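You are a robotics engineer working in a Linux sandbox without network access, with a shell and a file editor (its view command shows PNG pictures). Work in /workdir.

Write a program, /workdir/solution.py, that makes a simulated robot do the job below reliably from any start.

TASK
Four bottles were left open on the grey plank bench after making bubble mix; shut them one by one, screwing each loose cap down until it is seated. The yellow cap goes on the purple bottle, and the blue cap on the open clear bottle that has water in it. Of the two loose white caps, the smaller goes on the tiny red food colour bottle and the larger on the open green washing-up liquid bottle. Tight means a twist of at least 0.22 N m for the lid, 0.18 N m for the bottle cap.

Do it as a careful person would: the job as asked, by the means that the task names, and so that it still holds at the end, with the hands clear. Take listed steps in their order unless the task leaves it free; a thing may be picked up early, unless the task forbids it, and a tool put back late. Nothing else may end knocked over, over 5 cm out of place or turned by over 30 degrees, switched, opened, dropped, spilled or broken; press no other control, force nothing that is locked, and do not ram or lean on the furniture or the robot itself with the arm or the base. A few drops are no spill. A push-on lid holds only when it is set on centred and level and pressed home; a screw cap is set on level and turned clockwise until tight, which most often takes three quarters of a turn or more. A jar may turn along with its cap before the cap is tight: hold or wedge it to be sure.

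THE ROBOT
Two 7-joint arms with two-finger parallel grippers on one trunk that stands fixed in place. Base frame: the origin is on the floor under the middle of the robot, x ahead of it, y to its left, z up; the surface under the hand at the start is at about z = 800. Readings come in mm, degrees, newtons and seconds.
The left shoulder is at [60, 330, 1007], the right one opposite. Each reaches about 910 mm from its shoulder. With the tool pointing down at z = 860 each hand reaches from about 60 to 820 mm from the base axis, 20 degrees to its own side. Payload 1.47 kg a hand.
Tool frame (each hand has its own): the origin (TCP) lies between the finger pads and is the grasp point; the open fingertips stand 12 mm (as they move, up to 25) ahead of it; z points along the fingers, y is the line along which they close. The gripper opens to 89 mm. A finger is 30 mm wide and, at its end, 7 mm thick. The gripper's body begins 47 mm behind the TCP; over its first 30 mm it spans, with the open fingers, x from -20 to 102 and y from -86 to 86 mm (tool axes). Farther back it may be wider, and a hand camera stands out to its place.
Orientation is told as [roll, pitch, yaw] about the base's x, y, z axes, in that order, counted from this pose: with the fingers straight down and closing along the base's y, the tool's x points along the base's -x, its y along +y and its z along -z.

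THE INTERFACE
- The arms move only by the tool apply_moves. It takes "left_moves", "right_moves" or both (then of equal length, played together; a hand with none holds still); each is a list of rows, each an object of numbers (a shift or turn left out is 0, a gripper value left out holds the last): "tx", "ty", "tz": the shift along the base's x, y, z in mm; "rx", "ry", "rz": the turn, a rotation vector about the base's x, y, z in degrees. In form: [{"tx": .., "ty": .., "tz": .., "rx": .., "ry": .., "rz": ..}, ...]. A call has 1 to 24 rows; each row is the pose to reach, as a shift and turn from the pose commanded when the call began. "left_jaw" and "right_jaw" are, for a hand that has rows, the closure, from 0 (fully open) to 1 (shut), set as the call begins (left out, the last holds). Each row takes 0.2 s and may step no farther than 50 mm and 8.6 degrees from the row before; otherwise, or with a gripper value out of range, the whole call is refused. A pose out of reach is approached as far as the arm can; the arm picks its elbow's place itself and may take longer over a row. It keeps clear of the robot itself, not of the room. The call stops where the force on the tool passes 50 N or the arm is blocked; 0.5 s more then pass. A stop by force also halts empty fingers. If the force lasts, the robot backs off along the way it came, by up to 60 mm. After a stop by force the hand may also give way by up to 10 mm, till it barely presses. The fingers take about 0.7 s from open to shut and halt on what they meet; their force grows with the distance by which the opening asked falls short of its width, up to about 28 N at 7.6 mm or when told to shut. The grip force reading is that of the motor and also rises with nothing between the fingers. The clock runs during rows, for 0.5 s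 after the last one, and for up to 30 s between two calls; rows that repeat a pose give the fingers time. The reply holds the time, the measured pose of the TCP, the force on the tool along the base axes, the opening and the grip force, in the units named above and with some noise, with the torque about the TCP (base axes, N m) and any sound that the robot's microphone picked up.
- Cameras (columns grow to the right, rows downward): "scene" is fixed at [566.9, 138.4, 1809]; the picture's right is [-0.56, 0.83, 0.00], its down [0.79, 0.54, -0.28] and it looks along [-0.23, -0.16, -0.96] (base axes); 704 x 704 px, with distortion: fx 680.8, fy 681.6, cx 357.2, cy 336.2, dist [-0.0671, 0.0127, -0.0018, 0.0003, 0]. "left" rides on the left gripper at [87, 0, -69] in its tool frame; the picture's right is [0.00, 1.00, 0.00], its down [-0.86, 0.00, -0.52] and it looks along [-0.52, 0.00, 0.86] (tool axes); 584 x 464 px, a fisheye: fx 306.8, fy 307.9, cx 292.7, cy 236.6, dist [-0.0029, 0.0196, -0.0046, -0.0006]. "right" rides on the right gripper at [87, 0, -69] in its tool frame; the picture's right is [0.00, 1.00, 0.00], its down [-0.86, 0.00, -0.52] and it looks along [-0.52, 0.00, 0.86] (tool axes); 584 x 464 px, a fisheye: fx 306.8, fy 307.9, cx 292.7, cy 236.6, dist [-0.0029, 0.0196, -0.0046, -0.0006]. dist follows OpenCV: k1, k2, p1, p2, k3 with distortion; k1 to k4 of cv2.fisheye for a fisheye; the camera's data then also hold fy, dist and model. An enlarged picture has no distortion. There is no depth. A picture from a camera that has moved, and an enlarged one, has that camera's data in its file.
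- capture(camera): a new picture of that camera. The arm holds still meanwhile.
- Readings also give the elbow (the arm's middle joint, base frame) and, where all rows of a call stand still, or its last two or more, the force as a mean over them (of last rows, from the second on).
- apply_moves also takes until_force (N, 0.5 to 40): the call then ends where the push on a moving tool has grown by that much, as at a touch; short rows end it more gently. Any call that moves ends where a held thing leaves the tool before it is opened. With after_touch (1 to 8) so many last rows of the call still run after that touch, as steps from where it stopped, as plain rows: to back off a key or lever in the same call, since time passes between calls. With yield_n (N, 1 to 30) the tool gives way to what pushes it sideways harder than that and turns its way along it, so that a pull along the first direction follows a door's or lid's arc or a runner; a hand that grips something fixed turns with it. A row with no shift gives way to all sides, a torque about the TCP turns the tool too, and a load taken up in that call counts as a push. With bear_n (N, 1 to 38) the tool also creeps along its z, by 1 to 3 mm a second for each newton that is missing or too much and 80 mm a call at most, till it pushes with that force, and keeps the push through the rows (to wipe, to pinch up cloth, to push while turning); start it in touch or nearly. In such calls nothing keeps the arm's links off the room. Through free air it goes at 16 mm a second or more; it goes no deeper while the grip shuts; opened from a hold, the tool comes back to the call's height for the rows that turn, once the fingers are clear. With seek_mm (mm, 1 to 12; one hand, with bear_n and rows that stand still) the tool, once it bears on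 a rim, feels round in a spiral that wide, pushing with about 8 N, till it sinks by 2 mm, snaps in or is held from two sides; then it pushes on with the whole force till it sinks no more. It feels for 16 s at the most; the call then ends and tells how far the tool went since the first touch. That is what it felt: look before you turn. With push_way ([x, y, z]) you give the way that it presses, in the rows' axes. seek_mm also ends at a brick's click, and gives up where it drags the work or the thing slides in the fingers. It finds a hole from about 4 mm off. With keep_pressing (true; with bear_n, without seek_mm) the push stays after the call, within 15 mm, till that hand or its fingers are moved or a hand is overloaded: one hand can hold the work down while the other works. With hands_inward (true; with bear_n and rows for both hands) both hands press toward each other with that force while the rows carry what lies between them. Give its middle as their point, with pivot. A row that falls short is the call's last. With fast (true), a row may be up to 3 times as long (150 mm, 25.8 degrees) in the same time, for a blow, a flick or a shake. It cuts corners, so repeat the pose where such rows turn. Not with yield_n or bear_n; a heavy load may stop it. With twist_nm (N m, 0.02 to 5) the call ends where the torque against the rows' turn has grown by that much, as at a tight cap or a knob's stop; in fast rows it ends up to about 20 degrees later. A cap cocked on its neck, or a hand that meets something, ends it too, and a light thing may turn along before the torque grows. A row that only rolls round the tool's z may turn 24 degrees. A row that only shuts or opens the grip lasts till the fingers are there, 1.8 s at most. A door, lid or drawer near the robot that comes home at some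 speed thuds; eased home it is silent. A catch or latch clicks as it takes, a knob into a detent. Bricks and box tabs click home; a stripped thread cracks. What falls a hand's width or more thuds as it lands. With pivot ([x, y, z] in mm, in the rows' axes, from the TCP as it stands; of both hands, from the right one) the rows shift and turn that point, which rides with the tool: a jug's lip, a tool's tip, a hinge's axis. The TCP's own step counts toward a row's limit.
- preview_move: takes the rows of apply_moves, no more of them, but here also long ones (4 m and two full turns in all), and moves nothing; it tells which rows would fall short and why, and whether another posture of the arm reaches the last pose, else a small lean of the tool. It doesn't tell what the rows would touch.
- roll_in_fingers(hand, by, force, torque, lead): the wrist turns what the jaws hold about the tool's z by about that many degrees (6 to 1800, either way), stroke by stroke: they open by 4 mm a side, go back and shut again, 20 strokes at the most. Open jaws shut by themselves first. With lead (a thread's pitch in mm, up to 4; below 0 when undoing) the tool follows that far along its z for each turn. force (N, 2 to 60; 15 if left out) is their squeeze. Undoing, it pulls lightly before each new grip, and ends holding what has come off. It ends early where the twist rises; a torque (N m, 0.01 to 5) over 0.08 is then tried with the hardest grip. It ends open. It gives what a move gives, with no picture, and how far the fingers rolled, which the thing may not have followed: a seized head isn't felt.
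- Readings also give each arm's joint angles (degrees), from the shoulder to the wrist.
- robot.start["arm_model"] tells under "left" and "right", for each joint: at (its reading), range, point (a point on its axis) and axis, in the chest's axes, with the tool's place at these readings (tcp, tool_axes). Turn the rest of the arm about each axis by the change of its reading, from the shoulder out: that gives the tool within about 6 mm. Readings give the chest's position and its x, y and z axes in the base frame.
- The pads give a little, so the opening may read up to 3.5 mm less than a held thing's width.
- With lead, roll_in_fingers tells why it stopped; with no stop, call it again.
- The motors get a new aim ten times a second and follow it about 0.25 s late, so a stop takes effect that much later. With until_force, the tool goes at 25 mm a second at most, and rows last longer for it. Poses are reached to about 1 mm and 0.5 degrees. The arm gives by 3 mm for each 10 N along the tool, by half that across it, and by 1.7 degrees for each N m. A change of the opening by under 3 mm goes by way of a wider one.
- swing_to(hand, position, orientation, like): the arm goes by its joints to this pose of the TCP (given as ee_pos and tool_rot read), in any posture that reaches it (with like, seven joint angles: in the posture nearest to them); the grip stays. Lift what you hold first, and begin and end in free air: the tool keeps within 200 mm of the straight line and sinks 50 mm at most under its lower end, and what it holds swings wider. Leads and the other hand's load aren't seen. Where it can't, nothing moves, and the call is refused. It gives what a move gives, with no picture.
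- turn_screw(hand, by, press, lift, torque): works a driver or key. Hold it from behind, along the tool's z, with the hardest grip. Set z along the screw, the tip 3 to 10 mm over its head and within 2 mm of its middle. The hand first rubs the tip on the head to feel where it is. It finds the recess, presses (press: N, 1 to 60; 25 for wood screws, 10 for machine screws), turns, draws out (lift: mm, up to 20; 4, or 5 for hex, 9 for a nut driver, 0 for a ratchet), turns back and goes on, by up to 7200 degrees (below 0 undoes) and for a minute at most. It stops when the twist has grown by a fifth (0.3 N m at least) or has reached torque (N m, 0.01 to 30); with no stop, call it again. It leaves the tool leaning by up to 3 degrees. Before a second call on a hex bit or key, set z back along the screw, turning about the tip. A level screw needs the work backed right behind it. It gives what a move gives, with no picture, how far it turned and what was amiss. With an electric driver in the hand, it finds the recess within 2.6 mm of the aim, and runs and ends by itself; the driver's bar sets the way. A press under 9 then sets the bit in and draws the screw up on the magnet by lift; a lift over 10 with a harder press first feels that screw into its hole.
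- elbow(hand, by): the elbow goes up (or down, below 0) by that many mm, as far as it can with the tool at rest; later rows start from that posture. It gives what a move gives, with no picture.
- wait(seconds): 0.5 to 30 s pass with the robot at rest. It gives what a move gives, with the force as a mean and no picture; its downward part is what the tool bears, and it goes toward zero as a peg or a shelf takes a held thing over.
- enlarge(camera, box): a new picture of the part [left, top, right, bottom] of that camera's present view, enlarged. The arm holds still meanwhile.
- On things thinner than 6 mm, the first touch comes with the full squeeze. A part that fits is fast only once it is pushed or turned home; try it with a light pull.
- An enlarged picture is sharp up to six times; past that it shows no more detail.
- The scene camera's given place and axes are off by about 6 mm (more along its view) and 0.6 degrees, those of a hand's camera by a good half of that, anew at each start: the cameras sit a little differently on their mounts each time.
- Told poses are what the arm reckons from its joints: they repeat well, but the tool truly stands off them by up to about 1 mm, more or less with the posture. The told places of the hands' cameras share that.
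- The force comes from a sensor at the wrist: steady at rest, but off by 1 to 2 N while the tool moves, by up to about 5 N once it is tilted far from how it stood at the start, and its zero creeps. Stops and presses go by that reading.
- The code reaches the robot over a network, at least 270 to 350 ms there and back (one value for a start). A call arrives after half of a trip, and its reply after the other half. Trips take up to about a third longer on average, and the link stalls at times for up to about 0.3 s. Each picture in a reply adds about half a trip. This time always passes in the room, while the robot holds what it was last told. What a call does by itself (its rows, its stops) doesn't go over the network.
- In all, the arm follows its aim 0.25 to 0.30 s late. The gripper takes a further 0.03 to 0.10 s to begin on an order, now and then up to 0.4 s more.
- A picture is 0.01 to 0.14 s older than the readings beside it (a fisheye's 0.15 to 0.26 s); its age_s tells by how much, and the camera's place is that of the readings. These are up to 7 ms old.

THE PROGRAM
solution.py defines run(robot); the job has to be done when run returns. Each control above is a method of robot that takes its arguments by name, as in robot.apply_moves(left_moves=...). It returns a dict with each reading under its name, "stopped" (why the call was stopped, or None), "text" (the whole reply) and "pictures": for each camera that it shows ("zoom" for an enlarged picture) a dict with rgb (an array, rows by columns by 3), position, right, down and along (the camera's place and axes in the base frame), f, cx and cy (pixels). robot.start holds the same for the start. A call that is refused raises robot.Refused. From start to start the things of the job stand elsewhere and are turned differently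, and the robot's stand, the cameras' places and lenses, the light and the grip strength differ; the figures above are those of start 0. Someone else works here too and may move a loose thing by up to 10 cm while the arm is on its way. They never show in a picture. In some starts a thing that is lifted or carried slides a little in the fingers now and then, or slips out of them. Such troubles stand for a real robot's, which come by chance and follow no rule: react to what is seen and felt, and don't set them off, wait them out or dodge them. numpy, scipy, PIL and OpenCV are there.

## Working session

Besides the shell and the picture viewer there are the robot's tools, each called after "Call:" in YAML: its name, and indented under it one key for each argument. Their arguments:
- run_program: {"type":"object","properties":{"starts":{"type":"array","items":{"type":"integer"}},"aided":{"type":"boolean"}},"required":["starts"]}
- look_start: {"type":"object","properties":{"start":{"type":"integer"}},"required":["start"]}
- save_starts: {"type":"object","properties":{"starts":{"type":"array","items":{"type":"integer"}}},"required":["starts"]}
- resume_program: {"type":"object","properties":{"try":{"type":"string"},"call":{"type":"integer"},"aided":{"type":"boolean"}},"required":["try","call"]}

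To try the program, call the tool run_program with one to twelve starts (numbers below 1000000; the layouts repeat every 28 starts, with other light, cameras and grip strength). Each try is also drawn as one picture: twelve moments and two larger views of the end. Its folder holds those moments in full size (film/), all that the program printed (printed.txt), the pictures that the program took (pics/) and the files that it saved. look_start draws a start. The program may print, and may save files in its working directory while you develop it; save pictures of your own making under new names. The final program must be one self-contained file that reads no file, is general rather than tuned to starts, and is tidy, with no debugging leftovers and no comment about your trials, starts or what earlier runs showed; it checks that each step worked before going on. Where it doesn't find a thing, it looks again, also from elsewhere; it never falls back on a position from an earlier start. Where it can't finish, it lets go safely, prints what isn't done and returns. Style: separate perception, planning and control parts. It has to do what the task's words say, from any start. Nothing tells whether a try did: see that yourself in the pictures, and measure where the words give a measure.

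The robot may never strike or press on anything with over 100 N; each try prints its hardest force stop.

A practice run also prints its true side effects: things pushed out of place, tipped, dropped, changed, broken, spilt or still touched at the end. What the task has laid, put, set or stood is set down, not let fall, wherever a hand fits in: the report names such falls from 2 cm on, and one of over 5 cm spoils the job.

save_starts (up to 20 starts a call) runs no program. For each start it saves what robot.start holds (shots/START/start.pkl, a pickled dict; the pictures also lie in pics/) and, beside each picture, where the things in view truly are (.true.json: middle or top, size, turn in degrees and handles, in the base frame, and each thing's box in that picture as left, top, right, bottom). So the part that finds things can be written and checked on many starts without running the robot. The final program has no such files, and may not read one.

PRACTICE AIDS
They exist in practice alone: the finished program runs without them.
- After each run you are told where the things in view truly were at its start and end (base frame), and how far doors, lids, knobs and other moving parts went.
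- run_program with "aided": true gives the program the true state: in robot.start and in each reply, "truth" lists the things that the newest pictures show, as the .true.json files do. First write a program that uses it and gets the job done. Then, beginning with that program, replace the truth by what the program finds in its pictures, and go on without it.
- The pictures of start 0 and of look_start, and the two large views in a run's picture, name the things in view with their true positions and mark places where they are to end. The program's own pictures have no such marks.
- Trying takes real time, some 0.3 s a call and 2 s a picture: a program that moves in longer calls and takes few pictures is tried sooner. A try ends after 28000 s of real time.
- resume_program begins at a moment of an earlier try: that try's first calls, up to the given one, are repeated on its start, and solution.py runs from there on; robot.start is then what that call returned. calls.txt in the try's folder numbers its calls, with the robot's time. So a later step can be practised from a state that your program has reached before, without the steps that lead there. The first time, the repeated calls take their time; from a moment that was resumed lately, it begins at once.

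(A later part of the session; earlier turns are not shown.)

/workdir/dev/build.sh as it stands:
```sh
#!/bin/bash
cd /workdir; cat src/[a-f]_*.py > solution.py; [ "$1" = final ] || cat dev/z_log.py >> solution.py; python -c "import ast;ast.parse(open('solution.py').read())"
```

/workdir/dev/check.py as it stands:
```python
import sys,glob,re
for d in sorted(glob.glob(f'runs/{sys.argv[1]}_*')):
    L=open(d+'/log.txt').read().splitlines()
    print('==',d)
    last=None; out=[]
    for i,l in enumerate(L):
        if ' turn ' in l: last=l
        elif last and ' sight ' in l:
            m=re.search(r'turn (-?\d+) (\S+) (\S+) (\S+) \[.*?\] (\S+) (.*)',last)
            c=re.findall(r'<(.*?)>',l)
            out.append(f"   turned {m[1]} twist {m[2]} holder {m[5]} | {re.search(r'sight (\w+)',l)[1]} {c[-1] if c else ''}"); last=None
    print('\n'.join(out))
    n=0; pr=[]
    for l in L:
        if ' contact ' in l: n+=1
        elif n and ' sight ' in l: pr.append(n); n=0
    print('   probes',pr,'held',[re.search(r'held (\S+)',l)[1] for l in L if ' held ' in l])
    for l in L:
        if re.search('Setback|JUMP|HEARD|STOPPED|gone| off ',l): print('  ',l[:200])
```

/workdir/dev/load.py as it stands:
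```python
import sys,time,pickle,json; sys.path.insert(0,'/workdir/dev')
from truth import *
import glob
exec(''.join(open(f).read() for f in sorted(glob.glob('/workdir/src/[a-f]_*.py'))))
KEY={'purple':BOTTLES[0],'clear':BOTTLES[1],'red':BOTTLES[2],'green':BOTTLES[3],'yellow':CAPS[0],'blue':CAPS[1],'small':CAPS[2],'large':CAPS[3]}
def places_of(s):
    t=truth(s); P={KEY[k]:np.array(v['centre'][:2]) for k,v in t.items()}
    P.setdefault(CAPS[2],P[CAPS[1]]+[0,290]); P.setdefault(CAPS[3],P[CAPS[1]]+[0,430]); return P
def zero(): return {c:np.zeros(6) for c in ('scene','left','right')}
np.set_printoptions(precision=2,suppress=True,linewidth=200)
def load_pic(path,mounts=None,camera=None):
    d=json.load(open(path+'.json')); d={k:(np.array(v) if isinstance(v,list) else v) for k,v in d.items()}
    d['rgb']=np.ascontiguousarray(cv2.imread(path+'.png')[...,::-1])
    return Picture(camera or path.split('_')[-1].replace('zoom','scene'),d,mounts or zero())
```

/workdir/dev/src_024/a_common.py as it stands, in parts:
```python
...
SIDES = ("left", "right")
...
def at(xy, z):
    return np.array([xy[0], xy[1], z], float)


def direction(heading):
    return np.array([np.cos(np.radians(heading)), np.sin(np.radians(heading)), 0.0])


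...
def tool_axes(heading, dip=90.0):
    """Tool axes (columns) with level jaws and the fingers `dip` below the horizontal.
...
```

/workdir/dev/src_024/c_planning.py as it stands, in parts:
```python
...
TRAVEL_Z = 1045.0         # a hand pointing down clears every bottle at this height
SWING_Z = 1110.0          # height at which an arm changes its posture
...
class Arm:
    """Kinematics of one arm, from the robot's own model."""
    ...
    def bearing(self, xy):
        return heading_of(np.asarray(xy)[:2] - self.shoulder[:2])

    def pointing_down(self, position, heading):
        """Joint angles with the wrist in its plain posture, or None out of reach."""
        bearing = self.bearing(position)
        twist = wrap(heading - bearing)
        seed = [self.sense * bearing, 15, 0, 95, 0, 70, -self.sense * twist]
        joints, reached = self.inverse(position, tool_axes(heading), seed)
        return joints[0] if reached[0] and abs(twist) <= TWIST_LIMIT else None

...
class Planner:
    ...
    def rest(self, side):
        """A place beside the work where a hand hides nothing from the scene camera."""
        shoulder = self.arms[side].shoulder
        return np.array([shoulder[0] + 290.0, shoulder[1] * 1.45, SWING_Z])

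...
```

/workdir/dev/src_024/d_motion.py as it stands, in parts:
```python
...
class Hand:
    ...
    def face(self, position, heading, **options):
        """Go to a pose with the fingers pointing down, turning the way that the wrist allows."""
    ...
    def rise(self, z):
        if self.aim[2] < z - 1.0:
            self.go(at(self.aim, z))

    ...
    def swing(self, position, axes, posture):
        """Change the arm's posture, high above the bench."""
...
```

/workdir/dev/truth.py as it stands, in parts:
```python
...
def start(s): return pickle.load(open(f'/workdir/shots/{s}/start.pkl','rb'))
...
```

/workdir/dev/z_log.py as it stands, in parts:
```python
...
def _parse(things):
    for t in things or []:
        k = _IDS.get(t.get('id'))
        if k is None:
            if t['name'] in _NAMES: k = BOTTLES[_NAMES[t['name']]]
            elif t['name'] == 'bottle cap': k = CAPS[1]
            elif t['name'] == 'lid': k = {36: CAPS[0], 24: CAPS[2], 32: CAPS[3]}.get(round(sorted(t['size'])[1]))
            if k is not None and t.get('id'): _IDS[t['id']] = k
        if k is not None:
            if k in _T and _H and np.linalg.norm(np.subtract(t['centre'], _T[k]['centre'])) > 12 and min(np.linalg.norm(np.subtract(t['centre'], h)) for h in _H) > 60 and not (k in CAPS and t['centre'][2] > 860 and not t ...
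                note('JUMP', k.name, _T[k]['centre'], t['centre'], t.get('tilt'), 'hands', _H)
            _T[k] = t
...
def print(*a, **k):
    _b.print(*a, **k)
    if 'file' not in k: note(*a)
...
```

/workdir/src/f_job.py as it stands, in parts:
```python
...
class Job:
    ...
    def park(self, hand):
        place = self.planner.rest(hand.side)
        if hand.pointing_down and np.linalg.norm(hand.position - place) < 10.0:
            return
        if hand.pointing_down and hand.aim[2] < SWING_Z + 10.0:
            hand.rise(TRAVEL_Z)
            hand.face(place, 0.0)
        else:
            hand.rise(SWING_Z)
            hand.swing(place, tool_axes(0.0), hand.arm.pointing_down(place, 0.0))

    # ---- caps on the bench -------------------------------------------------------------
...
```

```bash
cd /workdir && cat > dev/sub.py <<'E'
def sub(path,a,b):
    path='/workdir/src/'+path
    s=open(path).read(); assert s.count(a)==1,(path,a,s.count(a)); open(path,'w').write(s.replace(a,b))
E
PYTHONPATH=dev python - <<'E'
from sub import sub
sub('f_job.py','''        place = self.planner.rest(hand.side)
        if hand.pointing_down and np.linalg.norm(hand.position - place) < 10.0:
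            return
        if hand.pointing_down and hand.aim[2] < SWING_Z + 10.0:
            hand.rise(TRAVEL_Z)
            hand.face(place, 0.0)
        else:
            hand.rise(SWING_Z)
            hand.swing(place, tool_axes(0.0), hand.arm.pointing_down(place, 0.0))
''','''        place, arm = self.planner.rest(hand.side), hand.arm
        if not hand.pointing_down or hand.aim[2] > SWING_Z + 10.0:
            hand.rise(SWING_Z)
            try:
                hand.swing(place, tool_axes(0.0), arm.pointing_down(place, 0.0))
            except Setback:
                heading = arm.bearing(hand.aim)
                nearer = at(arm.shoulder + 450.0 * direction(heading), SWING_Z)
                hand.swing(nearer, tool_axes(heading), arm.pointing_down(nearer, heading))
        if np.linalg.norm(hand.position - place) > 10.0:
            hand.rise(TRAVEL_Z)
            hand.face(place, 0.0)
''')
E
sed -i "s/        if k is not None:\$/        if k is not None and t['centre'][0] < 1000:/" dev/z_log.py; grep -n "1000" dev/z_log.py; dev/build.sh; cd dev; OMP_NUM_THREADS=1 python - <<'E'
from load import *
s=pickle.load(open('/workdir/shots/13/start.pkl','rb'))
for side in SIDES:
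    a=Arm(s,side); print([b for b in range(-100,101,10) if a.pointing_down(at(a.shoulder+450*direction(b),SWING_Z),b) is None])
E
mkdir -p src_027; cp ../src/* src_027/
```

```text
14:        if k is not None and t['centre'][0] < 1000:
[]
[]
```

Call:
run_program:
  starts: [28,31,32,36,37,38,39,40,42,43,46,48]
  aided: true

```text
start 28: the program ran to its end; ended at 751 s after 542 calls; force stops 0; side effects: none; picture: runs/027_start28/film.png
truly, at the start (base frame, mm): food colour bottle middle [627.0, 134.0, 836.0], turned 72.0 degrees; washing-up liquid bottle middle [489.0, 98.0, 881.0], turned 94.0 degrees; empty plastic bottle middle [497.0, -138.0, 892.0], turned 15.0 degrees; bubble mix bottle middle [488.0, -300.0, 866.0], turned -113.0 degrees; lid middle [390.0, 200.0, 808.0], turned -90.0 degrees; lid middle [390.0, 60.0, 808.0], turned -90.0 degrees; bottle cap middle [390.0, -230.0, 807.0], turned -90.0 degrees; lid middle [390.0, -90.0, 808.0], turned -90.0 degrees
truly, at the end (base frame, mm): food colour bottle middle [628.0, 133.0, 836.0], turned 71.0 degrees; washing-up liquid bottle middle [489.0, 103.0, 881.0], turned 94.0 degrees; empty plastic bottle middle [502.0, -136.0, 892.0], turned 11.0 degrees; bubble mix bottle middle [488.0, -299.0, 866.0], turned -116.0 degrees; lid middle [488.0, -299.0, 929.0], turned -13.0 degrees; bottle base middle [605.0, 500.0, 812.0], turned -80.0 degrees; bottle cap middle [502.0, -136.0, 979.0], turned -106.0 degrees; sponge middle [610.0, -550.0, 816.0]; lid middle [489.0, 102.0, 959.0], turned 18.0 degrees; bottomless bottle middle [725.0, 400.0, 880.0], turned -60.0 degrees
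truly, parts that move: air pump dial turns from 0 (shut) to 90 (open) degrees: 0 at the start, 0 to 0 on the way, 0 at the end
Setback: the blue cap does not go over the neck.
All four bottles are shut tight.

start 31: the program ran to its end; ended at 657 s after 447 calls; force stops 0; side effects: none; picture: runs/027_start31/film.png
truly, at the start (base frame, mm): food colour bottle middle [782.0, 219.0, 836.0], turned 152.0 degrees; washing-up liquid bottle middle [771.0, 92.0, 881.0], turned 137.0 degrees; empty plastic bottle middle [604.0, -40.0, 892.0], turned 32.0 degrees; bubble mix bottle middle [594.0, -275.0, 866.0], turned -19.0 degrees; lid middle [490.0, -40.0, 808.0], turned -90.0 degrees; bottle cap middle [490.0, -180.0, 807.0], turned -90.0 degrees; lid middle [490.0, 110.0, 808.0], turned -90.0 degrees; lid middle [490.0, 250.0, 808.0], turned -90.0 degrees
truly, at the end (base frame, mm): food colour bottle middle [782.0, 216.0, 836.0], turned 152.0 degrees; washing-up liquid bottle middle [771.0, 89.0, 881.0], turned 137.0 degrees; empty plastic bottle middle [601.0, -40.0, 892.0], turned 32.0 degrees; bubble mix bottle middle [594.0, -278.0, 866.0], turned -20.0 degrees; lid middle [594.0, -278.0, 929.0], turned -37.0 degrees
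truly, parts that move: air pump dial turns from 0 (shut) to 90 (open) degrees: 0 at the start, 0 to 0 on the way, 0 at the end
All four bottles are shut tight.

start 32: the program ran to its end; ended at 631 s after 444 calls; force stops 0; side effects: none; picture: runs/027_start32/film.png
truly, at the start (base frame, mm): food colour bottle middle [659.0, 131.0, 836.0], turned 142.0 degrees; washing-up liquid bottle middle [516.0, -54.0, 881.0], turned -76.0 degrees; empty plastic bottle middle [653.0, -75.0, 892.0], turned -94.0 degrees; bubble mix bottle middle [630.0, -244.0, 866.0], turned -26.0 degrees; lid middle [440.0, 10.0, 808.0], turned -90.0 degrees; lid middle [440.0, 150.0, 808.0], turned -90.0 degrees; lid middle [440.0, -140.0, 808.0], turned -90.0 degrees; bottle cap middle [440.0, -280.0, 807.0], turned -90.0 degrees
truly, at the end (base frame, mm): food colour bottle middle [661.0, 129.0, 836.0], turned 142.0 degrees; washing-up liquid bottle middle [516.0, -57.0, 881.0], turned -81.0 degrees; empty plastic bottle middle [656.0, -82.0, 892.0], turned -95.0 degrees; bubble mix bottle middle [630.0, -243.0, 866.0], turned -26.0 degrees; lid middle [630.0, -243.0, 929.0], turned 24.0 degrees; bottle base middle [655.0, 450.0, 812.0], turned -80.0 degrees; sponge middle [660.0, -600.0, 816.0]
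truly, parts that move: air pump dial turns from 0 (shut) to 90 (open) degrees: 0 at the start, 0 to 0 on the way, 0 at the end
All four bottles are shut tight.

start 36: the program ran to its end; ended at 568 s after 390 calls; force stops 0; side effects: none; picture: runs/027_start36/film.png
truly, at the start (base frame, mm): food colour bottle middle [660.0, 146.0, 836.0], turned 63.0 degrees; washing-up liquid bottle middle [638.0, 53.0, 881.0], turned 78.0 degrees; empty plastic bottle middle [640.0, -96.0, 892.0], turned -124.0 degrees; bubble mix bottle middle [635.0, -243.0, 866.0], turned -112.0 degrees; bottle cap middle [440.0, -230.0, 807.0], turned -90.0 degrees; lid middle [440.0, -90.0, 808.0], turned -90.0 degrees; lid middle [440.0, 60.0, 808.0], turned -90.0 degrees; lid middle [440.0, 200.0, 808.0], turned -90.0 degrees
truly, at the end (base frame, mm): food colour bottle middle [662.0, 145.0, 836.0], turned 62.0 degrees; washing-up liquid bottle middle [637.0, 53.0, 881.0], turned 78.0 degrees; empty plastic bottle middle [641.0, -98.0, 892.0], turned -123.0 degrees; bubble mix bottle middle [635.0, -244.0, 866.0], turned -112.0 degrees; lid middle [635.0, -244.0, 929.0], turned -13.0 degrees; bottle base middle [655.0, 500.0, 812.0], turned -80.0 degrees; sponge middle [660.0, -550.0, 816.0]
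truly, parts that move: air pump dial turns from 0 (shut) to 90 (open) degrees: 0 at the start, 0 to 0 on the way, 0 at the end
All four bottles are shut tight.

start 37: the program ran to its end; ended at 555 s after 389 calls; force stops 0; side effects: none; picture: runs/027_start37/film.png
truly, at the start (base frame, mm): food colour bottle middle [572.0, 295.0, 836.0], turned -33.0 degrees; washing-up liquid bottle middle [444.0, 104.0, 881.0], turned 88.0 degrees; empty plastic bottle middle [615.0, -46.0, 892.0], turned 6.0 degrees; bubble mix bottle middle [576.0, -246.0, 866.0], turned 18.0 degrees; lid middle [390.0, 60.0, 808.0], turned -90.0 degrees; lid middle [390.0, 200.0, 808.0], turned -90.0 degrees; lid middle [390.0, -90.0, 808.0], turned -90.0 degrees; bottle cap middle [390.0, -230.0, 807.0], turned -90.0 degrees
truly, at the end (base frame, mm): food colour bottle middle [574.0, 296.0, 836.0], turned -32.0 degrees; washing-up liquid bottle middle [511.0, 128.0, 881.0], turned 88.0 degrees; empty plastic bottle middle [615.0, -45.0, 892.0], turned 4.0 degrees; bubble mix bottle middle [576.0, -245.0, 866.0], turned 15.0 degrees; lid middle [576.0, -245.0, 929.0], turned -17.0 degrees; lid middle [574.0, 296.0, 869.0], turned 46.0 degrees; bottle base middle [605.0, 500.0, 812.0], turned -80.0 degrees; sponge middle [610.0, -550.0, 816.0]; lid middle [390.0, 200.0, 808.0], turned -90.0 degrees
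truly, parts that move: air pump dial turns from 0 (shut) to 90 (open) degrees: 0 at the start, 0 to 0 on the way, 0 at the end
Setback: the green bottle is no longer seen at [511. 129.].
Setback: the left camera does not show the green bottle as it should be.
Setback: the left camera does not show the green bottle as it should be.
Setback: the left camera does not show the green bottle as it should be.
Setback: the left camera does not show the green bottle as it should be.
Setback: the left camera does not show the green bottle as it should be.
Setback: the left camera does not show the green bottle as it should be.
Setback: the left camera does not show the green bottle as it should be.
Setback: the left camera does not show the green bottle as it should be.
Not done: the green bottle is not shut tight; the green bottle is not back at its place.

start 38: the program ran to its end; ended at 592 s after 421 calls; force stops 0; side effects: none; picture: runs/027_start38/film.png
truly, at the start (base frame, mm): food colour bottle middle [614.0, 266.0, 836.0], turned 77.0 degrees; washing-up liquid bottle middle [612.0, 119.0, 881.0], turned 51.0 degrees; empty plastic bottle middle [658.0, -70.0, 892.0], turned -38.0 degrees; bubble mix bottle middle [599.0, -224.0, 866.0], turned -116.0 degrees; lid middle [390.0, -90.0, 808.0], turned -90.0 degrees; bottle cap middle [390.0, -230.0, 807.0], turned -90.0 degrees; bottle base middle [605.0, 500.0, 812.0], turned -80.0 degrees; lid middle [390.0, 60.0, 808.0], turned -90.0 degrees
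truly, at the end (base frame, mm): food colour bottle middle [615.0, 266.0, 836.0], turned 76.0 degrees; washing-up liquid bottle middle [611.0, 119.0, 881.0], turned 51.0 degrees; empty plastic bottle middle [657.0, -73.0, 892.0], turned -36.0 degrees; bubble mix bottle middle [599.0, -223.0, 866.0], turned -115.0 degrees; bottle base middle [605.0, 500.0, 812.0], turned -80.0 degrees; lid middle [599.0, -223.0, 929.0], turned -15.0 degrees; sponge middle [610.0, -550.0, 816.0]; lid middle [615.0, 266.0, 869.0], turned 40.0 degrees
truly, parts that move: air pump dial turns from 0 (shut) to 90 (open) degrees: 0 at the start, 0 to 0 on the way, 0 at the end; hand pump plunger slides from 0 (shut) to 50 (open) mm: -0 at the start, -0 to -0 on the way, -0 at the end
All four bottles are shut tight.

start 39: the program ran to its end; ended at 594 s after 402 calls; force stops 0; side effects: none; picture: runs/027_start39/film.png
truly, at the start (base frame, mm): food colour bottle middle [662.0, 120.0, 836.0], turned -173.0 degrees; washing-up liquid bottle middle [500.0, -15.0, 881.0], turned -137.0 degrees; empty plastic bottle middle [648.0, -49.0, 892.0], turned -84.0 degrees; bubble mix bottle middle [662.0, -268.0, 866.0], turned -79.0 degrees; bottle cap middle [440.0, -230.0, 807.0], turned -90.0 degrees; lid middle [440.0, -90.0, 808.0], turned -90.0 degrees; lid middle [440.0, 60.0, 808.0], turned -90.0 degrees; lid middle [440.0, 200.0, 808.0], turned -90.0 degrees
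truly, at the end (base frame, mm): food colour bottle middle [663.0, 120.0, 836.0], turned -172.0 degrees; washing-up liquid bottle middle [499.0, -15.0, 881.0], turned -137.0 degrees; empty plastic bottle middle [651.0, -44.0, 892.0], turned -83.0 degrees; bubble mix bottle middle [661.0, -267.0, 866.0], turned -78.0 degrees; lid middle [661.0, -267.0, 929.0], turned 94.0 degrees; bottle base middle [655.0, 500.0, 812.0], turned -80.0 degrees; sponge middle [660.0, -550.0, 816.0]
truly, parts that move: air pump dial turns from 0 (shut) to 90 (open) degrees: 0 at the start, 0 to 0 on the way, 0 at the end
All four bottles are shut tight.

start 40: the program ran to its end; ended at 665 s after 436 calls; force stops 0; side effects: none; picture: runs/027_start40/film.png
truly, at the start (base frame, mm): food colour bottle middle [541.0, 264.0, 836.0], turned -28.0 degrees; washing-up liquid bottle middle [525.0, 186.0, 881.0], turned -99.0 degrees; empty plastic bottle middle [641.0, 12.0, 892.0], turned -155.0 degrees; bubble mix bottle middle [662.0, -160.0, 866.0], turned 24.0 degrees; lid middle [440.0, 250.0, 808.0], turned -90.0 degrees; lid middle [440.0, 110.0, 808.0], turned -90.0 degrees; lid middle [440.0, -40.0, 808.0], turned -90.0 degrees; bottle cap middle [440.0, -180.0, 807.0], turned -90.0 degrees
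truly, at the end (base frame, mm): food colour bottle middle [543.0, 262.0, 836.0], turned -38.0 degrees; washing-up liquid bottle middle [520.0, 183.0, 881.0], turned -98.0 degrees; empty plastic bottle middle [648.0, 12.0, 892.0], turned -165.0 degrees; bubble mix bottle middle [662.0, -161.0, 866.0], turned 21.0 degrees; lid middle [520.0, 183.0, 959.0], turned -6.0 degrees; lid middle [543.0, 262.0, 869.0], turned 132.0 degrees; sponge middle [660.0, -500.0, 816.0]; bottle base middle [655.0, 550.0, 812.0], turned -80.0 degrees
truly, parts that move: air pump dial turns from 0 (shut) to 90 (open) degrees: 0 at the start, 0 to 0 on the way, 0 at the end
Setback: swing_to was refused: it found no way there; nothing moved.
All four bottles are shut tight.

start 42: the program ran to its end; ended at 587 s after 408 calls; force stops 0; side effects: none; picture: runs/027_start42/film.png
truly, at the start (base frame, mm): food colour bottle middle [591.0, 122.0, 836.0], turned -77.0 degrees; washing-up liquid bottle middle [702.0, 107.0, 881.0], turned -33.0 degrees; empty plastic bottle middle [609.0, -60.0, 892.0], turned -145.0 degrees; bubble mix bottle middle [532.0, -186.0, 866.0], turned -34.0 degrees; lid middle [390.0, 110.0, 808.0], turned -90.0 degrees; lid middle [390.0, 250.0, 808.0], turned -90.0 degrees; bottle cap middle [390.0, -180.0, 807.0], turned -90.0 degrees; lid middle [390.0, -40.0, 808.0], turned -90.0 degrees
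truly, at the end (base frame, mm): food colour bottle middle [593.0, 121.0, 836.0], turned -78.0 degrees; washing-up liquid bottle middle [717.0, 111.0, 881.0], turned -34.0 degrees; empty plastic bottle middle [609.0, -61.0, 892.0], turned -145.0 degrees; bubble mix bottle middle [534.0, -186.0, 866.0], turned -34.0 degrees; lid middle [534.0, -186.0, 929.0], turned -12.0 degrees; sponge middle [610.0, -500.0, 816.0]; bottle base middle [605.0, 550.0, 812.0], turned -80.0 degrees; bottomless bottle middle [725.0, 450.0, 880.0], turned -60.0 degrees
truly, parts that move: air pump dial turns from 0 (shut) to 90 (open) degrees: 0 at the start, 0 to 0 on the way, 0 at the end
All four bottles are shut tight.

start 43: the program ran to its end; ended at 618 s after 436 calls; force stops 0; side effects: none; picture: runs/027_start43/film.png
truly, at the start (base frame, mm): food colour bottle middle [630.0, 123.0, 836.0], turned 77.0 degrees; washing-up liquid bottle middle [679.0, -75.0, 881.0], turned -165.0 degrees; empty plastic bottle middle [625.0, -176.0, 892.0], turned 177.0 degrees; bubble mix bottle middle [567.0, -339.0, 866.0], turned -8.0 degrees; lid middle [440.0, 150.0, 808.0], turned -90.0 degrees; lid middle [440.0, 10.0, 808.0], turned -90.0 degrees; lid middle [440.0, -140.0, 808.0], turned -90.0 degrees; bottle cap middle [440.0, -280.0, 807.0], turned -90.0 degrees
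truly, at the end (base frame, mm): food colour bottle middle [630.0, 121.0, 836.0], turned 69.0 degrees; washing-up liquid bottle middle [670.0, -67.0, 881.0], turned -150.0 degrees; empty plastic bottle middle [623.0, -175.0, 892.0], turned 168.0 degrees; bubble mix bottle middle [567.0, -339.0, 866.0], turned -7.0 degrees; lid middle [567.0, -339.0, 929.0], turned -18.0 degrees; bottle cap middle [623.0, -175.0, 979.0], turned -93.0 degrees; bottle base middle [655.0, 450.0, 812.0], turned -80.0 degrees; sponge middle [660.0, -600.0, 816.0]
truly, parts that move: air pump dial turns from 0 (shut) to 90 (open) degrees: 0 at the start, 0 to 0 on the way, 0 at the end
All four bottles are shut tight.

start 46: the program ran to its end; ended at 557 s after 384 calls; force stops 0; side effects: none; picture: runs/027_start46/film.png
truly, at the start (base frame, mm): food colour bottle middle [521.0, 87.0, 836.0], turned -102.0 degrees; washing-up liquid bottle middle [615.0, -50.0, 881.0], turned 111.0 degrees; empty plastic bottle middle [507.0, -116.0, 892.0], turned 80.0 degrees; bubble mix bottle middle [597.0, -224.0, 866.0], turned 175.0 degrees; lid middle [390.0, 60.0, 808.0], turned -90.0 degrees; bottle cap middle [390.0, -230.0, 807.0], turned -90.0 degrees; lid middle [390.0, -90.0, 808.0], turned -90.0 degrees; lid middle [390.0, 200.0, 808.0], turned -90.0 degrees
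truly, at the end (base frame, mm): food colour bottle middle [523.0, 84.0, 836.0], turned -103.0 degrees; washing-up liquid bottle middle [616.0, -50.0, 881.0], turned 111.0 degrees; empty plastic bottle middle [509.0, -117.0, 892.0], turned 81.0 degrees; bubble mix bottle middle [598.0, -224.0, 866.0], turned 175.0 degrees; lid middle [598.0, -224.0, 929.0], turned -14.0 degrees; sponge middle [610.0, -550.0, 816.0]; bottle cap middle [509.0, -117.0, 979.0], turned -73.0 degrees; bottomless bottle middle [725.0, 400.0, 880.0], turned -60.0 degrees
truly, parts that move: air pump dial turns from 0 (shut) to 90 (open) degrees: 0 at the start, 0 to 0 on the way, 0 at the end
All four bottles are shut tight.

start 48: the program ran to its end; ended at 498 s after 367 calls; force stops 0; side effects: none; picture: runs/027_start48/film.png
truly, at the start (base frame, mm): food colour bottle middle [441.0, 113.0, 836.0], turned 128.0 degrees; washing-up liquid bottle middle [630.0, -48.0, 881.0], turned 99.0 degrees; empty plastic bottle middle [509.0, -110.0, 892.0], turned -86.0 degrees; bubble mix bottle middle [574.0, -230.0, 866.0], turned 171.0 degrees; lid middle [390.0, 150.0, 808.0], turned -90.0 degrees; lid middle [390.0, 10.0, 808.0], turned -90.0 degrees; bottle cap middle [390.0, -280.0, 807.0], turned -90.0 degrees; lid middle [390.0, -140.0, 808.0], turned -90.0 degrees
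truly, at the end (base frame, mm): food colour bottle middle [441.0, 113.0, 836.0], turned 126.0 degrees; washing-up liquid bottle middle [628.0, -47.0, 881.0], turned 100.0 degrees; empty plastic bottle middle [510.0, -111.0, 892.0], turned -85.0 degrees; bubble mix bottle middle [575.0, -230.0, 866.0], turned 172.0 degrees; lid middle [575.0, -230.0, 929.0], turned -38.0 degrees; sponge middle [610.0, -600.0, 816.0]; bottle cap middle [510.0, -111.0, 979.0], turned -61.0 degrees; lid middle [441.0, 113.0, 869.0], turned 13.0 degrees
truly, parts that move: air pump dial turns from 0 (shut) to 90 (open) degrees: 0 at the start, 0 to 0 on the way, 0 at the end
All four bottles are shut tight.
```

```bash
cd /workdir; python dev/check.py 027 | grep -v " off "; echo; awk '/PLAN room green/{f=1} f' runs/027_start37/log.txt | head -30 | cut -c1-250; awk '/PLAN set clear/{f=1} f&&/PLAN (screw)/{f=0} f' runs/027_start28/log.txt | cut -c1-200
```

```text
== runs/027_start28
   turned 263 twist 0.3 holder -0.2 | purple yel [ 488. -299.  929.] y-13.0 t0
   turned 357 twist 0.26 holder -0.21 | clear blu [578. -86. 979.] y-106.0 t1
   turned 263 twist 0.32 holder -0.29 | red whi [629. 133. 869.] y99.0 t0
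   turned 265 twist 0.3 holder -0.25 | green whi [512. 252. 959.] y18.0 t0
   probes [1, 20, 3, 2, 2] held ['0.85', '0.8', '0.76', '0.73', '0.59', '0.75', '0.67', '0.67', '0.82', '0.67', '0.73', '0.82', '0.63', '0.78']
   [215 284s] Setback: the blue cap does not go over the neck.
== runs/027_start31
   turned 260 twist 0.3 holder -0.29 | purple yel [ 593. -278.  929.] y-37.0 t0
   turned 349 twist 0.27 holder -0.25 | clear blu [600. -40. 979.] y-72.0 t0
   turned 261 twist 0.31 holder -0.34 | red whi [668. 266. 869.] y31.0 t0
   turned 267 twist 0.31 holder -0.33 | green whi [622. 103. 959.] y-6.0 t0
   probes [1, 12, 1, 1] held ['0.79', '0.82', '0.66', '0.74', '0.63', '0.56', '0.76', '0.63', '0.63', '0.77', '0.51', '0.59']
== runs/027_start32
   turned 259 twist 0.3 holder -0.41 | purple yel [ 630. -243.  929.] y24.0 t0
   turned 355 twist 0.27 holder -0.67 | clear blu [606. -60. 979.] y-64.0 t1
   turned 263 twist 0.31 holder -0.22 | red whi [661. 129. 869.] y31.0 t0
   turned 274 twist 0.31 holder -0.76 | green whi [ 464. -156.  959.] y-31.0 t0
   probes [1, 1, 1, 1] held ['0.87', '0.84', '0.82', '0.74', '0.69', '0.64', '0.68', '0.63', '0.69', '0.8', '0.59', '0.66']
== runs/027_start36
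   turned 260 twist 0.31 holder -0.46 | purple yel [ 634. -244.  929.] y-13.0 t0
   turned 357 twist 0.27 holder -0.45 | clear blu [641. -97. 979.] y-73.0 t0
   turned 261 twist 0.31 holder -0.31 | red whi [638. 155. 869.] y80.0 t0
   turned 266 twist 0.31 holder -0.2 | green whi [637.  53. 959.] y-1.0 t0
   probes [1, 1, 10, 1] held ['0.85', '0.83', '0.8', '0.78', '0.66', '0.58', '0.72', '0.49', '0.49', '0.85', '0.58', '0.54']
== runs/027_start37
   turned 262 twist 0.3 holder -0.59 | purple yel [ 576. -245.  929.] y-17.0 t0
   turned 361 twist 0.27 holder -0.27 | clear blu [616. -44. 979.] y-73.0 t0
   turned 263 twist 0.31 holder -0.19 | red whi [574. 296. 869.] y46.0 t0
   probes [1, 1, 1] held ['0.8', '0.7', '0.69', '0.74', '0.65', '0.64', '0.84', '0.64', '0.64']
   [297 438s] gone left green bottle [511.1 128.7] <gre [511. 128. 881.] y88.0 t0>
   [297 438s] Setback: the green bottle is no longer seen at [511. 129.].
   [305 450s] gone left green bottle [511.3 127.5] <gre [511. 128. 881.] y88.0 t0>
   [308 453s] Setback: the left camera does not show the green bottle as it should be.
   [316 464s] gone left green bottle [511.3 127.5] <gre [511. 128. 881.] y88.0 t0>
   [319 468s] Setback: the left camera does not show the green bottle as it should be.
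   [327 478s] gone left green bottle [511.3 127.5] <gre [511. 128. 881.] y88.0 t0>
   [330 481s] Setback: the left camera does not show the green bottle as it should be.
   [338 492s] gone left green bottle [511.3 127.5] <gre [511. 128. 881.] y88.0 t0>
   [341 496s] Setback: the left camera does not show the green bottle as it should be.
   [349 506s] gone left green bottle [511.3 127.5] <gre [511. 128. 881.] y88.0 t0>
   [352 509s] Setback: the left camera does not show the green bottle as it should be.
   [360 518s] gone left green bottle [511.3 127.5] <gre [511. 128. 881.] y88.0 t0>
   [363 522s] Setback: the left camera does not show the green bottle as it should be.
   [371 531s] gone left green bottle [511.3 127.5] <gre [511. 128. 881.] y88.0 t0>
   [374 535s] Setback: the left camera does not show the green bottle as it should be.
   [382 544s] gone left green bottle [511.4 127.5] <gre [511. 128. 881.] y88.0 t0>
   [385 548s] Setback: the left camera does not show the green bottle as it should be.
== runs/027_start38
   turned 262 twist 0.32 holder -0.32 | purple yel [ 599. -223.  929.] y-15.0 t0
   turned 355 twist 0.28 holder -0.19 | clear blu [625. -88. 979.] y-75.0 t0
   turned 264 twist 0.32 holder -0.38 | red whi [615. 266. 869.] y40.0 t0
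   turned 270 twist 0.3 holder -0.32 | green whi [611. 119. 959.] y-3.0 t0
   probes [1, 7, 1, 4] held ['0.83', '0.79', '0.75', '0.76', '0.55', '0.54', '0.8', '0.58', '0.57', '0.77', '0.62', '0.68']
== runs/027_start39
   turned 261 twist 0.33 holder -0.31 | purple yel [ 661. -267.  929.] y94.0 t0
   turned 358 twist 0.26 holder -0.21 | clear blu [ 521. -103.  979.] y-70.0 t0
   turned 263 twist 0.31 holder -0.2 | red whi [663. 119. 869.] y-95.0 t0
   turned 267 twist 0.3 holder -0.27 | green whi [499. -15. 959.] y-15.0 t0
   probes [1, 1, 2, 1] held ['0.81', '0.64', '0.65', '0.8', '0.66', '0.58', '0.73', '0.63', '0.64', '0.86', '0.74', '0.68']
== runs/027_start40
   turned 261 twist 0.3 holder -0.25 | purple yel [ 662. -162.  929.] y-13.0 t0
   turned 366 twist 0.27 holder 0.06 | clear blu [594.  29. 979.] y-64.0 t0
   turned 273 twist 0.3 holder 0.18 | red whi [544. 262. 869.] y132.0 t0
   turned 266 twist 0.31 holder -0.35 | green whi [482. -94. 959.] y-7.0 t0
   probes [1, 1, 1, 1] held ['0.8', '0.72', '0.78', '0.77', '0.72', '0.66', '0.74', '0.44', '0.51', '0.85', '0.75', '0.77']
   [67 89s] Setback: swing_to was refused: it found no way there; nothing moved.
== runs/027_start42
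   turned 259 twist 0.3 holder -0.66 | purple yel [ 535. -187.  929.] y-12.0 t1
   turned 350 twist 0.27 holder -0.66 | clear blu [609. -61. 979.] y-87.0 t0
   turned 261 twist 0.31 holder -0.25 | red whi [593. 121. 869.] y-8.0 t0
   turned 266 twist 0.31 holder -0.25 | green whi [635. 238. 959.] y10.0 t0
   probes [2, 4, 1, 1] held ['0.88', '0.91', '0.89', '0.82', '0.7', '0.65', '0.74', '0.48', '0.55', '0.87', '0.69', '0.73']
== runs/027_start43
   turned 262 twist 0.33 holder -0.31 | purple yel [ 567. -339.  929.] y-18.0 t0
   turned 367 twist 0.27 holder -0.16 | clear blu [ 624. -175.  979.] y-93.0 t1
   turned 272 twist 0.32 holder -0.29 | red whi [630. 121. 869.] y21.0 t1
   turned 264 twist 0.3 holder -0.22 | green whi [611. -39. 959.] y-17.0 t0
   probes [2, 4, 1, 8] held ['0.85', '0.61', '0.65', '0.81', '0.64', '0.6', '0.66', '0.57', '0.65', '0.7', '0.52', '0.41']
   [434 616s] gone scene green bottle [679.6 -77.6] <gre [670. -67. 881.] y-150.0 t0>
== runs/027_start46
   turned 260 twist 0.32 holder -0.28 | purple yel [ 599. -224.  929.] y-14.0 t1
   turned 355 twist 0.26 holder -0.29 | clear blu [ 508. -116.  979.] y-74.0 t0
   turned 261 twist 0.31 holder -0.54 | red whi [523.  83. 869.] y20.0 t0
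   turned 265 twist 0.3 holder -0.24 | green whi [617. -50. 959.] y-26.0 t0
   probes [1, 1, 1, 1] held ['0.88', '0.78', '0.76', '0.81', '0.73', '0.71', '0.78', '0.64', '0.74', '0.78', '0.58', '0.69']
== runs/027_start48
   turned 261 twist 0.3 holder -0.3 | purple yel [ 575. -230.  929.] y-38.0 t0
   turned 350 twist 0.26 holder -0.28 | clear blu [ 510. -111.  979.] y-61.0 t0
   turned 263 twist 0.3 holder -0.34 | red whi [441. 113. 869.] y13.0 t0
   turned 266 twist 0.3 holder -0.32 | green whi [628. -47. 959.] y-94.0 t0
   probes [1, 3, 1, 5] held ['0.82', '0.86', '0.85', '0.71', '0.66', '0.63', '0.69', '0.51', '0.58', '0.79', '0.48', '0.43']

[192 284s] PLAN room green bottle right 66.0 [445.1 103.4 511.1 128.7]
[197 293s] sight green bottle (([444.8, 105.2]), 0.82) [445.1 103.4] <gre [444. 104. 881.] y88.0 t0>
[201 300s] holding 54.7 11.1 [-0.5 -0.6 0.4] <gre [444. 104. 881.] y88.0 t0>
[203 303s] carry [507.8 121.5 857.8] 54.7 <gre [510. 127. 891.] y88.0 t0>
[205 306s] stood [507.8 121.4 848.7] <gre [511. 128. 881.] y88.0 t0>
[210 316s] PLAN set red bottle left -39 -4 [ 86. -84.]
[216 322s] sight red bottle (([572.7, 294.3]), 0.77) [571.3 294.3] <red [572. 295. 836.] y-33.0 t0>
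[219 326s] sight red bottle (([572.6, 294.2]), 0.76) [572.7 294.3] <red [572. 295. 836.] y-33.0 t0>
[219 326s] neck [([572.6, 294.3]), ([572.6, 294.3])]
[226 335s] sight small white cap (([389.4, 59.9]), 0.95) [390.7 59.8] <whi [390.  60. 808.] y-90.0 t0>
[230 339s] held 0.84 [ 0.9 -0.4 20.6] [389.3 60.9 828.6] 23.2 <whi [391.  61. 808.] y-90.0 t0>
[238 348s] sight red bottle (([572.6, 294.6]), 0.7) [572.6 294.2] <red [572. 295. 836.] y-33.0 t0>
[240 348s] held 0.64 [ 0.9 -0.4 21.4] [572.1 293.7 955. ] 23.2 <whi [574. 294. 935.] y-54.0 t0>
[244 354s] held 0.64 [ 0.9 -0.4 21.4] [572.6 294.1 892.3] 23.2 <whi [574. 295. 872.] y-54.0 t0>
[244 354s] contact [ 0.9  0. -10.1] [ 0.9 -0. ] [-0.3 0.1 1.2] <whi [574. 295. 872.] y-54.0 t0> <red [573. 295. 837.] y-33.0 t0>
[248 358s] sight red bottle (([572.7, 295.7]), 0.78) [573.5 294.6] <red [573. 295. 836.] y-33.0 t0> <whi [573. 295. 871.] y-54.0 t0>
[251 363s] PLAN screw red bottle right 18.0 [572.7 295.7] [ 66.2 -23.8]
[257 372s] sight red bottle (([574.9, 296.9]), 0.86) [572.7 295.7] <red [573. 295. 836.] y-33.0 t0> <whi [573. 295. 871.] y-54.0 t0>
[261 380s] holding 29.1 26.3 [-0.6 -1.1 -0.2] <red [573. 297. 837.] y-32.0 t0>
[266 385s] sight red bottle (([573.7, 295.5]), 0.75) [574.9 296.9] <red [574. 297. 837.] y-32.0 t0> <whi [574. 297. 872.] y-53.0 t0>
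[268 389s] regrip 23.7 [0. 0. 0.8] 0.0
[269 393s] turn 90 0.01 False 17.9 [-0.6 0.4 3.1] 0.14 <whi [574. 296. 870.] y-143.0 t0> <red [574. 297. 836.] y-32.0 t0>
[272 398s] regrip 23.2 [ 0.5 -0.2 0.5] 0.0
[273 401s] turn 180 0.03 False 15.4 [-0.1 1.4 0.7] 0.1 <whi [574. 296. 870.] y127.0 t0> <red [574. 296. 837.] y-32.0 t0>
[276 406s] regrip 23.7 [0.2 0. 0.3] 0.01
[277 410s] turn 248 0.03 True 15.5 [-0.7 0.2 0.6] 0.32 <whi [574. 296. 869.] y59.0 t0> <red [574. 296. 837.] y-32.0 t0>
[278 411s] turn 254 0.18 True 15.4 [ 0.1 -0.2 0.5] -0.06 <whi [574. 296. 869.] y54.0 t0> <red [574. 296. 837.] y-32.0 t0>
[279 412s] turn 257 0.23 True 15.4 [ 0.1 -0.5 0.4] -0.13 <whi [574. 296. 869.] y51.0 t0> <red [574. 296. 837.] y-32.0 t0>
[280 414s] turn 259 0.27 True 15.4 [ 0.2 -0.7 0.5] -0.12 <whi [574. 296. 869.] y49.0 t0> <red [574. 296. 837.] y-32.0 t0>
[281 415s] turn 261 0.29 True 15.4 [ 0.3 -0.5 0.6] -0.12 <whi [574. 296. 869.] y47.0 t0> <red [574. 296. 837.] y-33.0 t0>
[126 179s] PLAN set clear bottle right 17 25 [115.3 -54.7]
[132 185s] sight clear bottle (([577.7, -86.7]), 0.63) [573.8 -87.6] <cle [577. -88. 892.] y15.0 t0>
[135 189s] sight clear bottle (([577.7, -87.3]), 0.6) [577.7 -86.7] <cle [577. -88. 892.] y15.0 t0>
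[135 189s] neck [([577.7, -86.9]), ([577.7, -87.2])]
[141 196s] sight blue cap (([ 390.4, -228.9]), 0.84) [ 391.5 -228.4] <blu [ 390. -230.  807.] y-90.0 t0>
[145 199s] held 0.73 [ 0.3 -0.2 20.5] [ 390.2 -228.9 827.5] 29.9 <blu [ 390. -230.  807.] y-90.0 t0>
[153 207s] sight clear bottle (([577.7, -87.1]), 0.63) [577.7 -87.3] <cle [577. -88. 892.] y15.0 t0>
[155 207s] held 0.59 [ 0.3 -0.2 21.2] [ 577.7 -87.4 1065.7] 29.9 <blu [ 577.  -88. 1046.] y-82.0 t0>
[157 212s] contact [ 0.4 0. -1. ] [0.4 0.2] [-0.2 -0.3 0.6] <blu [577. -88. 991.] y-82.0 t0> <cle [577. -88. 892.] y15.0 t0>
[160 216s] contact [-0.9 0.3 -1.1] [-0.6 -0.6] [ 0.1 0.1 -0.4] <blu [576. -88. 991.] y-82.0 t0> <cle [577. -88. 892.] y15.0 t0>
[163 220s] contact [-0.5 -0.9 -1. ] [-0.8 0.6] [ 0.1 -0.3 0.3] <blu [577. -89. 991.] y-82.0 t0> <cle [577. -88. 892.] y15.0 t0>
[166 223s] contact [-0.4 0.4 -1.1] [-0.2 -0.5] [0.4 0. 0.2] <blu [577. -88. 991.] y-82.0 t0> <cle [577. -88. 892.] y15.0 t0>
[169 227s] contact [ 1.2 1.3 -1.1] [ 1.7 -0.6] [ 0.1 0.1 -0.1] <blu [578. -87. 991.] y-82.0 t0> <cle [577. -88. 892.] y15.0 t0>
[172 231s] contact [ 0. -0.6 -1.5] [-0.2 0.6] [-0.8 0.4 -0.5] <blu [577. -89. 991.] y-82.0 t0> <cle [577. -88. 892.] y15.0 t0>
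[175 235s] contact [ 0.4 0.7 -1.3] [ 0.7 -0.4] [-0.2 -0.1 0.3] <blu [578. -87. 991.] y-82.0 t0> <cle [577. -88. 892.] y15.0 t0>
[178 238s] contact [ 1.3 0.2 -1.1] [1.3 0.4] [ 0. -0.1 0.6] <blu [578. -88. 991.] y-82.0 t0> <cle [577. -88. 892.] y15.0 t0>
[181 242s] contact [ 0.9 -1.7 -1. ] [0.1 1.9] [ 0.4 -0.5 0.3] <blu [578. -90. 991.] y-82.0 t0> <cle [577. -88. 892.] y15.0 t0>
[184 246s] contact [-0.6 1.6 -1. ] [ 0.2 -1.7] [-0.5 0.3 0.5] <blu [577. -87. 991.] y-82.0 t0> <cle [577. -88. 892.] y15.0 t0>
[187 249s] contact [-1.3 -0.4 -1.1] [-1.3 -0.2] [ 0.4 -0.2 0.6] <blu [576. -89. 991.] y-82.0 t0> <cle [577. -88. 892.] y15.0 t0>
[190 253s] contact [ 1.1 -1. -1.1] [0.6 1.4] [-0.2 -0.7 0.4] <blu [578. -89. 991.] y-82.0 t0> <cle [577. -88. 892.] y15.0 t0>
[193 257s] contact [-1.6 0.8 -1. ] [-1.1 -1.4] [0.4 0.6 0.5] <blu [576. -87. 991.] y-82.0 t0> <cle [577. -88. 892.] y15.0 t0>
[196 261s] contact [-0.3 -1.6 -1.1] [-0.9 1.3] [0.4 0.2 0.3] <blu [577. -90. 991.] y-82.0 t0> <cle [577. -88. 892.] y15.0 t0>
[199 264s] contact [ 0.6 2. -0.9] [ 1.4 -1.5] [ 0. -0.4 0.4] <blu [578. -86. 991.] y-82.0 t0> <cle [577. -88. 892.] y15.0 t0>
[202 268s] contact [-1.6 -1.2 -1. ] [-1.9 0.4] [-0.6 0.1 0. ] <blu [576. -89. 991.] y-82.0 t0> <cle [577. -88. 892.] y15.0 t0>
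[205 272s] contact [ 2.1 -0.8 -1. ] [1.6 1.6] [ 0.3 0. -0.1] <blu [579. -89. 991.] y-82.0 t0> <cle [577. -88. 892.] y15.0 t0>
[208 276s] contact [-2.3 -0.2 -1. ] [-2.1 -0.8] [-0.4 0. -0.2] <blu [575. -88. 991.] y-82.0 t0> <cle [577. -88. 892.] y15.0 t0>
[211 279s] contact [ 1.8 0.3 -1. ] [1.8 0.5] [0. 0.2 0.1] <blu [579. -88. 991.] y-82.0 t0> <cle [577. -88. 892.] y15.0 t0>
[214 283s] contact [-1.1 1.9 -0.9] [-0.1 -2.2] [-0.2 0.2 -0.2] <blu [576. -86. 991.] y-82.0 t0> <cle [577. -88. 892.] y15.0 t0>
[215 284s] Setback: the blue cap does not go over the neck.
[215 284s] state <pur [ 488. -299.  866.] y-116.0 t0> <cle [577. -88. 892.] y15.0 t0> <red [627. 134. 836.] y72.0 t0> <gre [489.  98. 881.] y94.0 t0> <yel [ 488. -299.  929.] y-13.0 t0> <blu [576. -86
[228 302s] search scene blue cap (([ 391.9, -233.7]), 0.95, ([0., 0., 1.])) None <blu [ 390. -235.  807.] y-90.0 t0>
[228 302s] PLAN set clear bottle right 16 -5 [115.1 -54.9]
[234 310s] sight clear bottle (([577.3, -86.9]), 0.63) [577.7 -87.1] <cle [577. -88. 892.] y15.0 t0>
[238 315s] sight clear bottle (([577.6, -87.2]), 0.6) [577.3 -86.9] <cle [577. -88. 892.] y15.0 t0>
[238 315s] neck [([577.3, -86.9]), ([577.5, -87.1])]
[244 321s] sight blue cap (([ 390.6, -234.3]), 0.84) [ 391.9 -233.7] <blu [ 390. -235.  807.] y-90.0 t0>
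[248 325s] held 0.75 [ 0.1 -0.7 20.4] [ 390.9 -234.5 827.4] 29.9 <blu [ 390. -235.  807.] y-90.0 t0>
[256 333s] sight clear bottle (([577.8, -87.4]), 0.62) [577.6 -87.2] <cle [577. -88. 892.] y15.0 t0>
[258 333s] held 0.67 [ 0.1 -0.7 19.9] [ 577.2 -87.2 1066. ] 29.9 <blu [ 577.  -87. 1046.] y-111.0 t0>
[260 338s] contact [ 0.4 0.3 -0. ] [ 0.4 -0.3] [-0.4 0.2 -0.2] <blu [578. -88. 991.] y-111.0 t0> <cle [577. -88. 892.] y15.0 t0>
[263 342s] contact [-0.1 -0.6 -0.1] [-0.  0.6] [-0.1 -0.1 -0.1] <blu [577. -89. 991.] y-111.0 t0> <cle [577. -88. 892.] y15.0 t0>
[268 346s] held 0.67 [ 0.1 -0.7 20.4] [ 576.9 -88. 1001.7] 29.9 <blu [577. -88. 982.] y-111.0 t0>
[268 346s] contact [-0.8 0.2 -9.7] [-0.8 -0.1] [-0.3 -0.2 0. ] <blu [577. -88. 982.] y-111.0 t0> <cle [577. -88. 892.] y15.0 t0>
[272 350s] sight clear bottle (([577.8, -87.7]), 0.83) [577. -87.2] <cle [577. -89. 892.] y15.0 t0> <blu [577. -89. 982.] y-111.0 t0>
```

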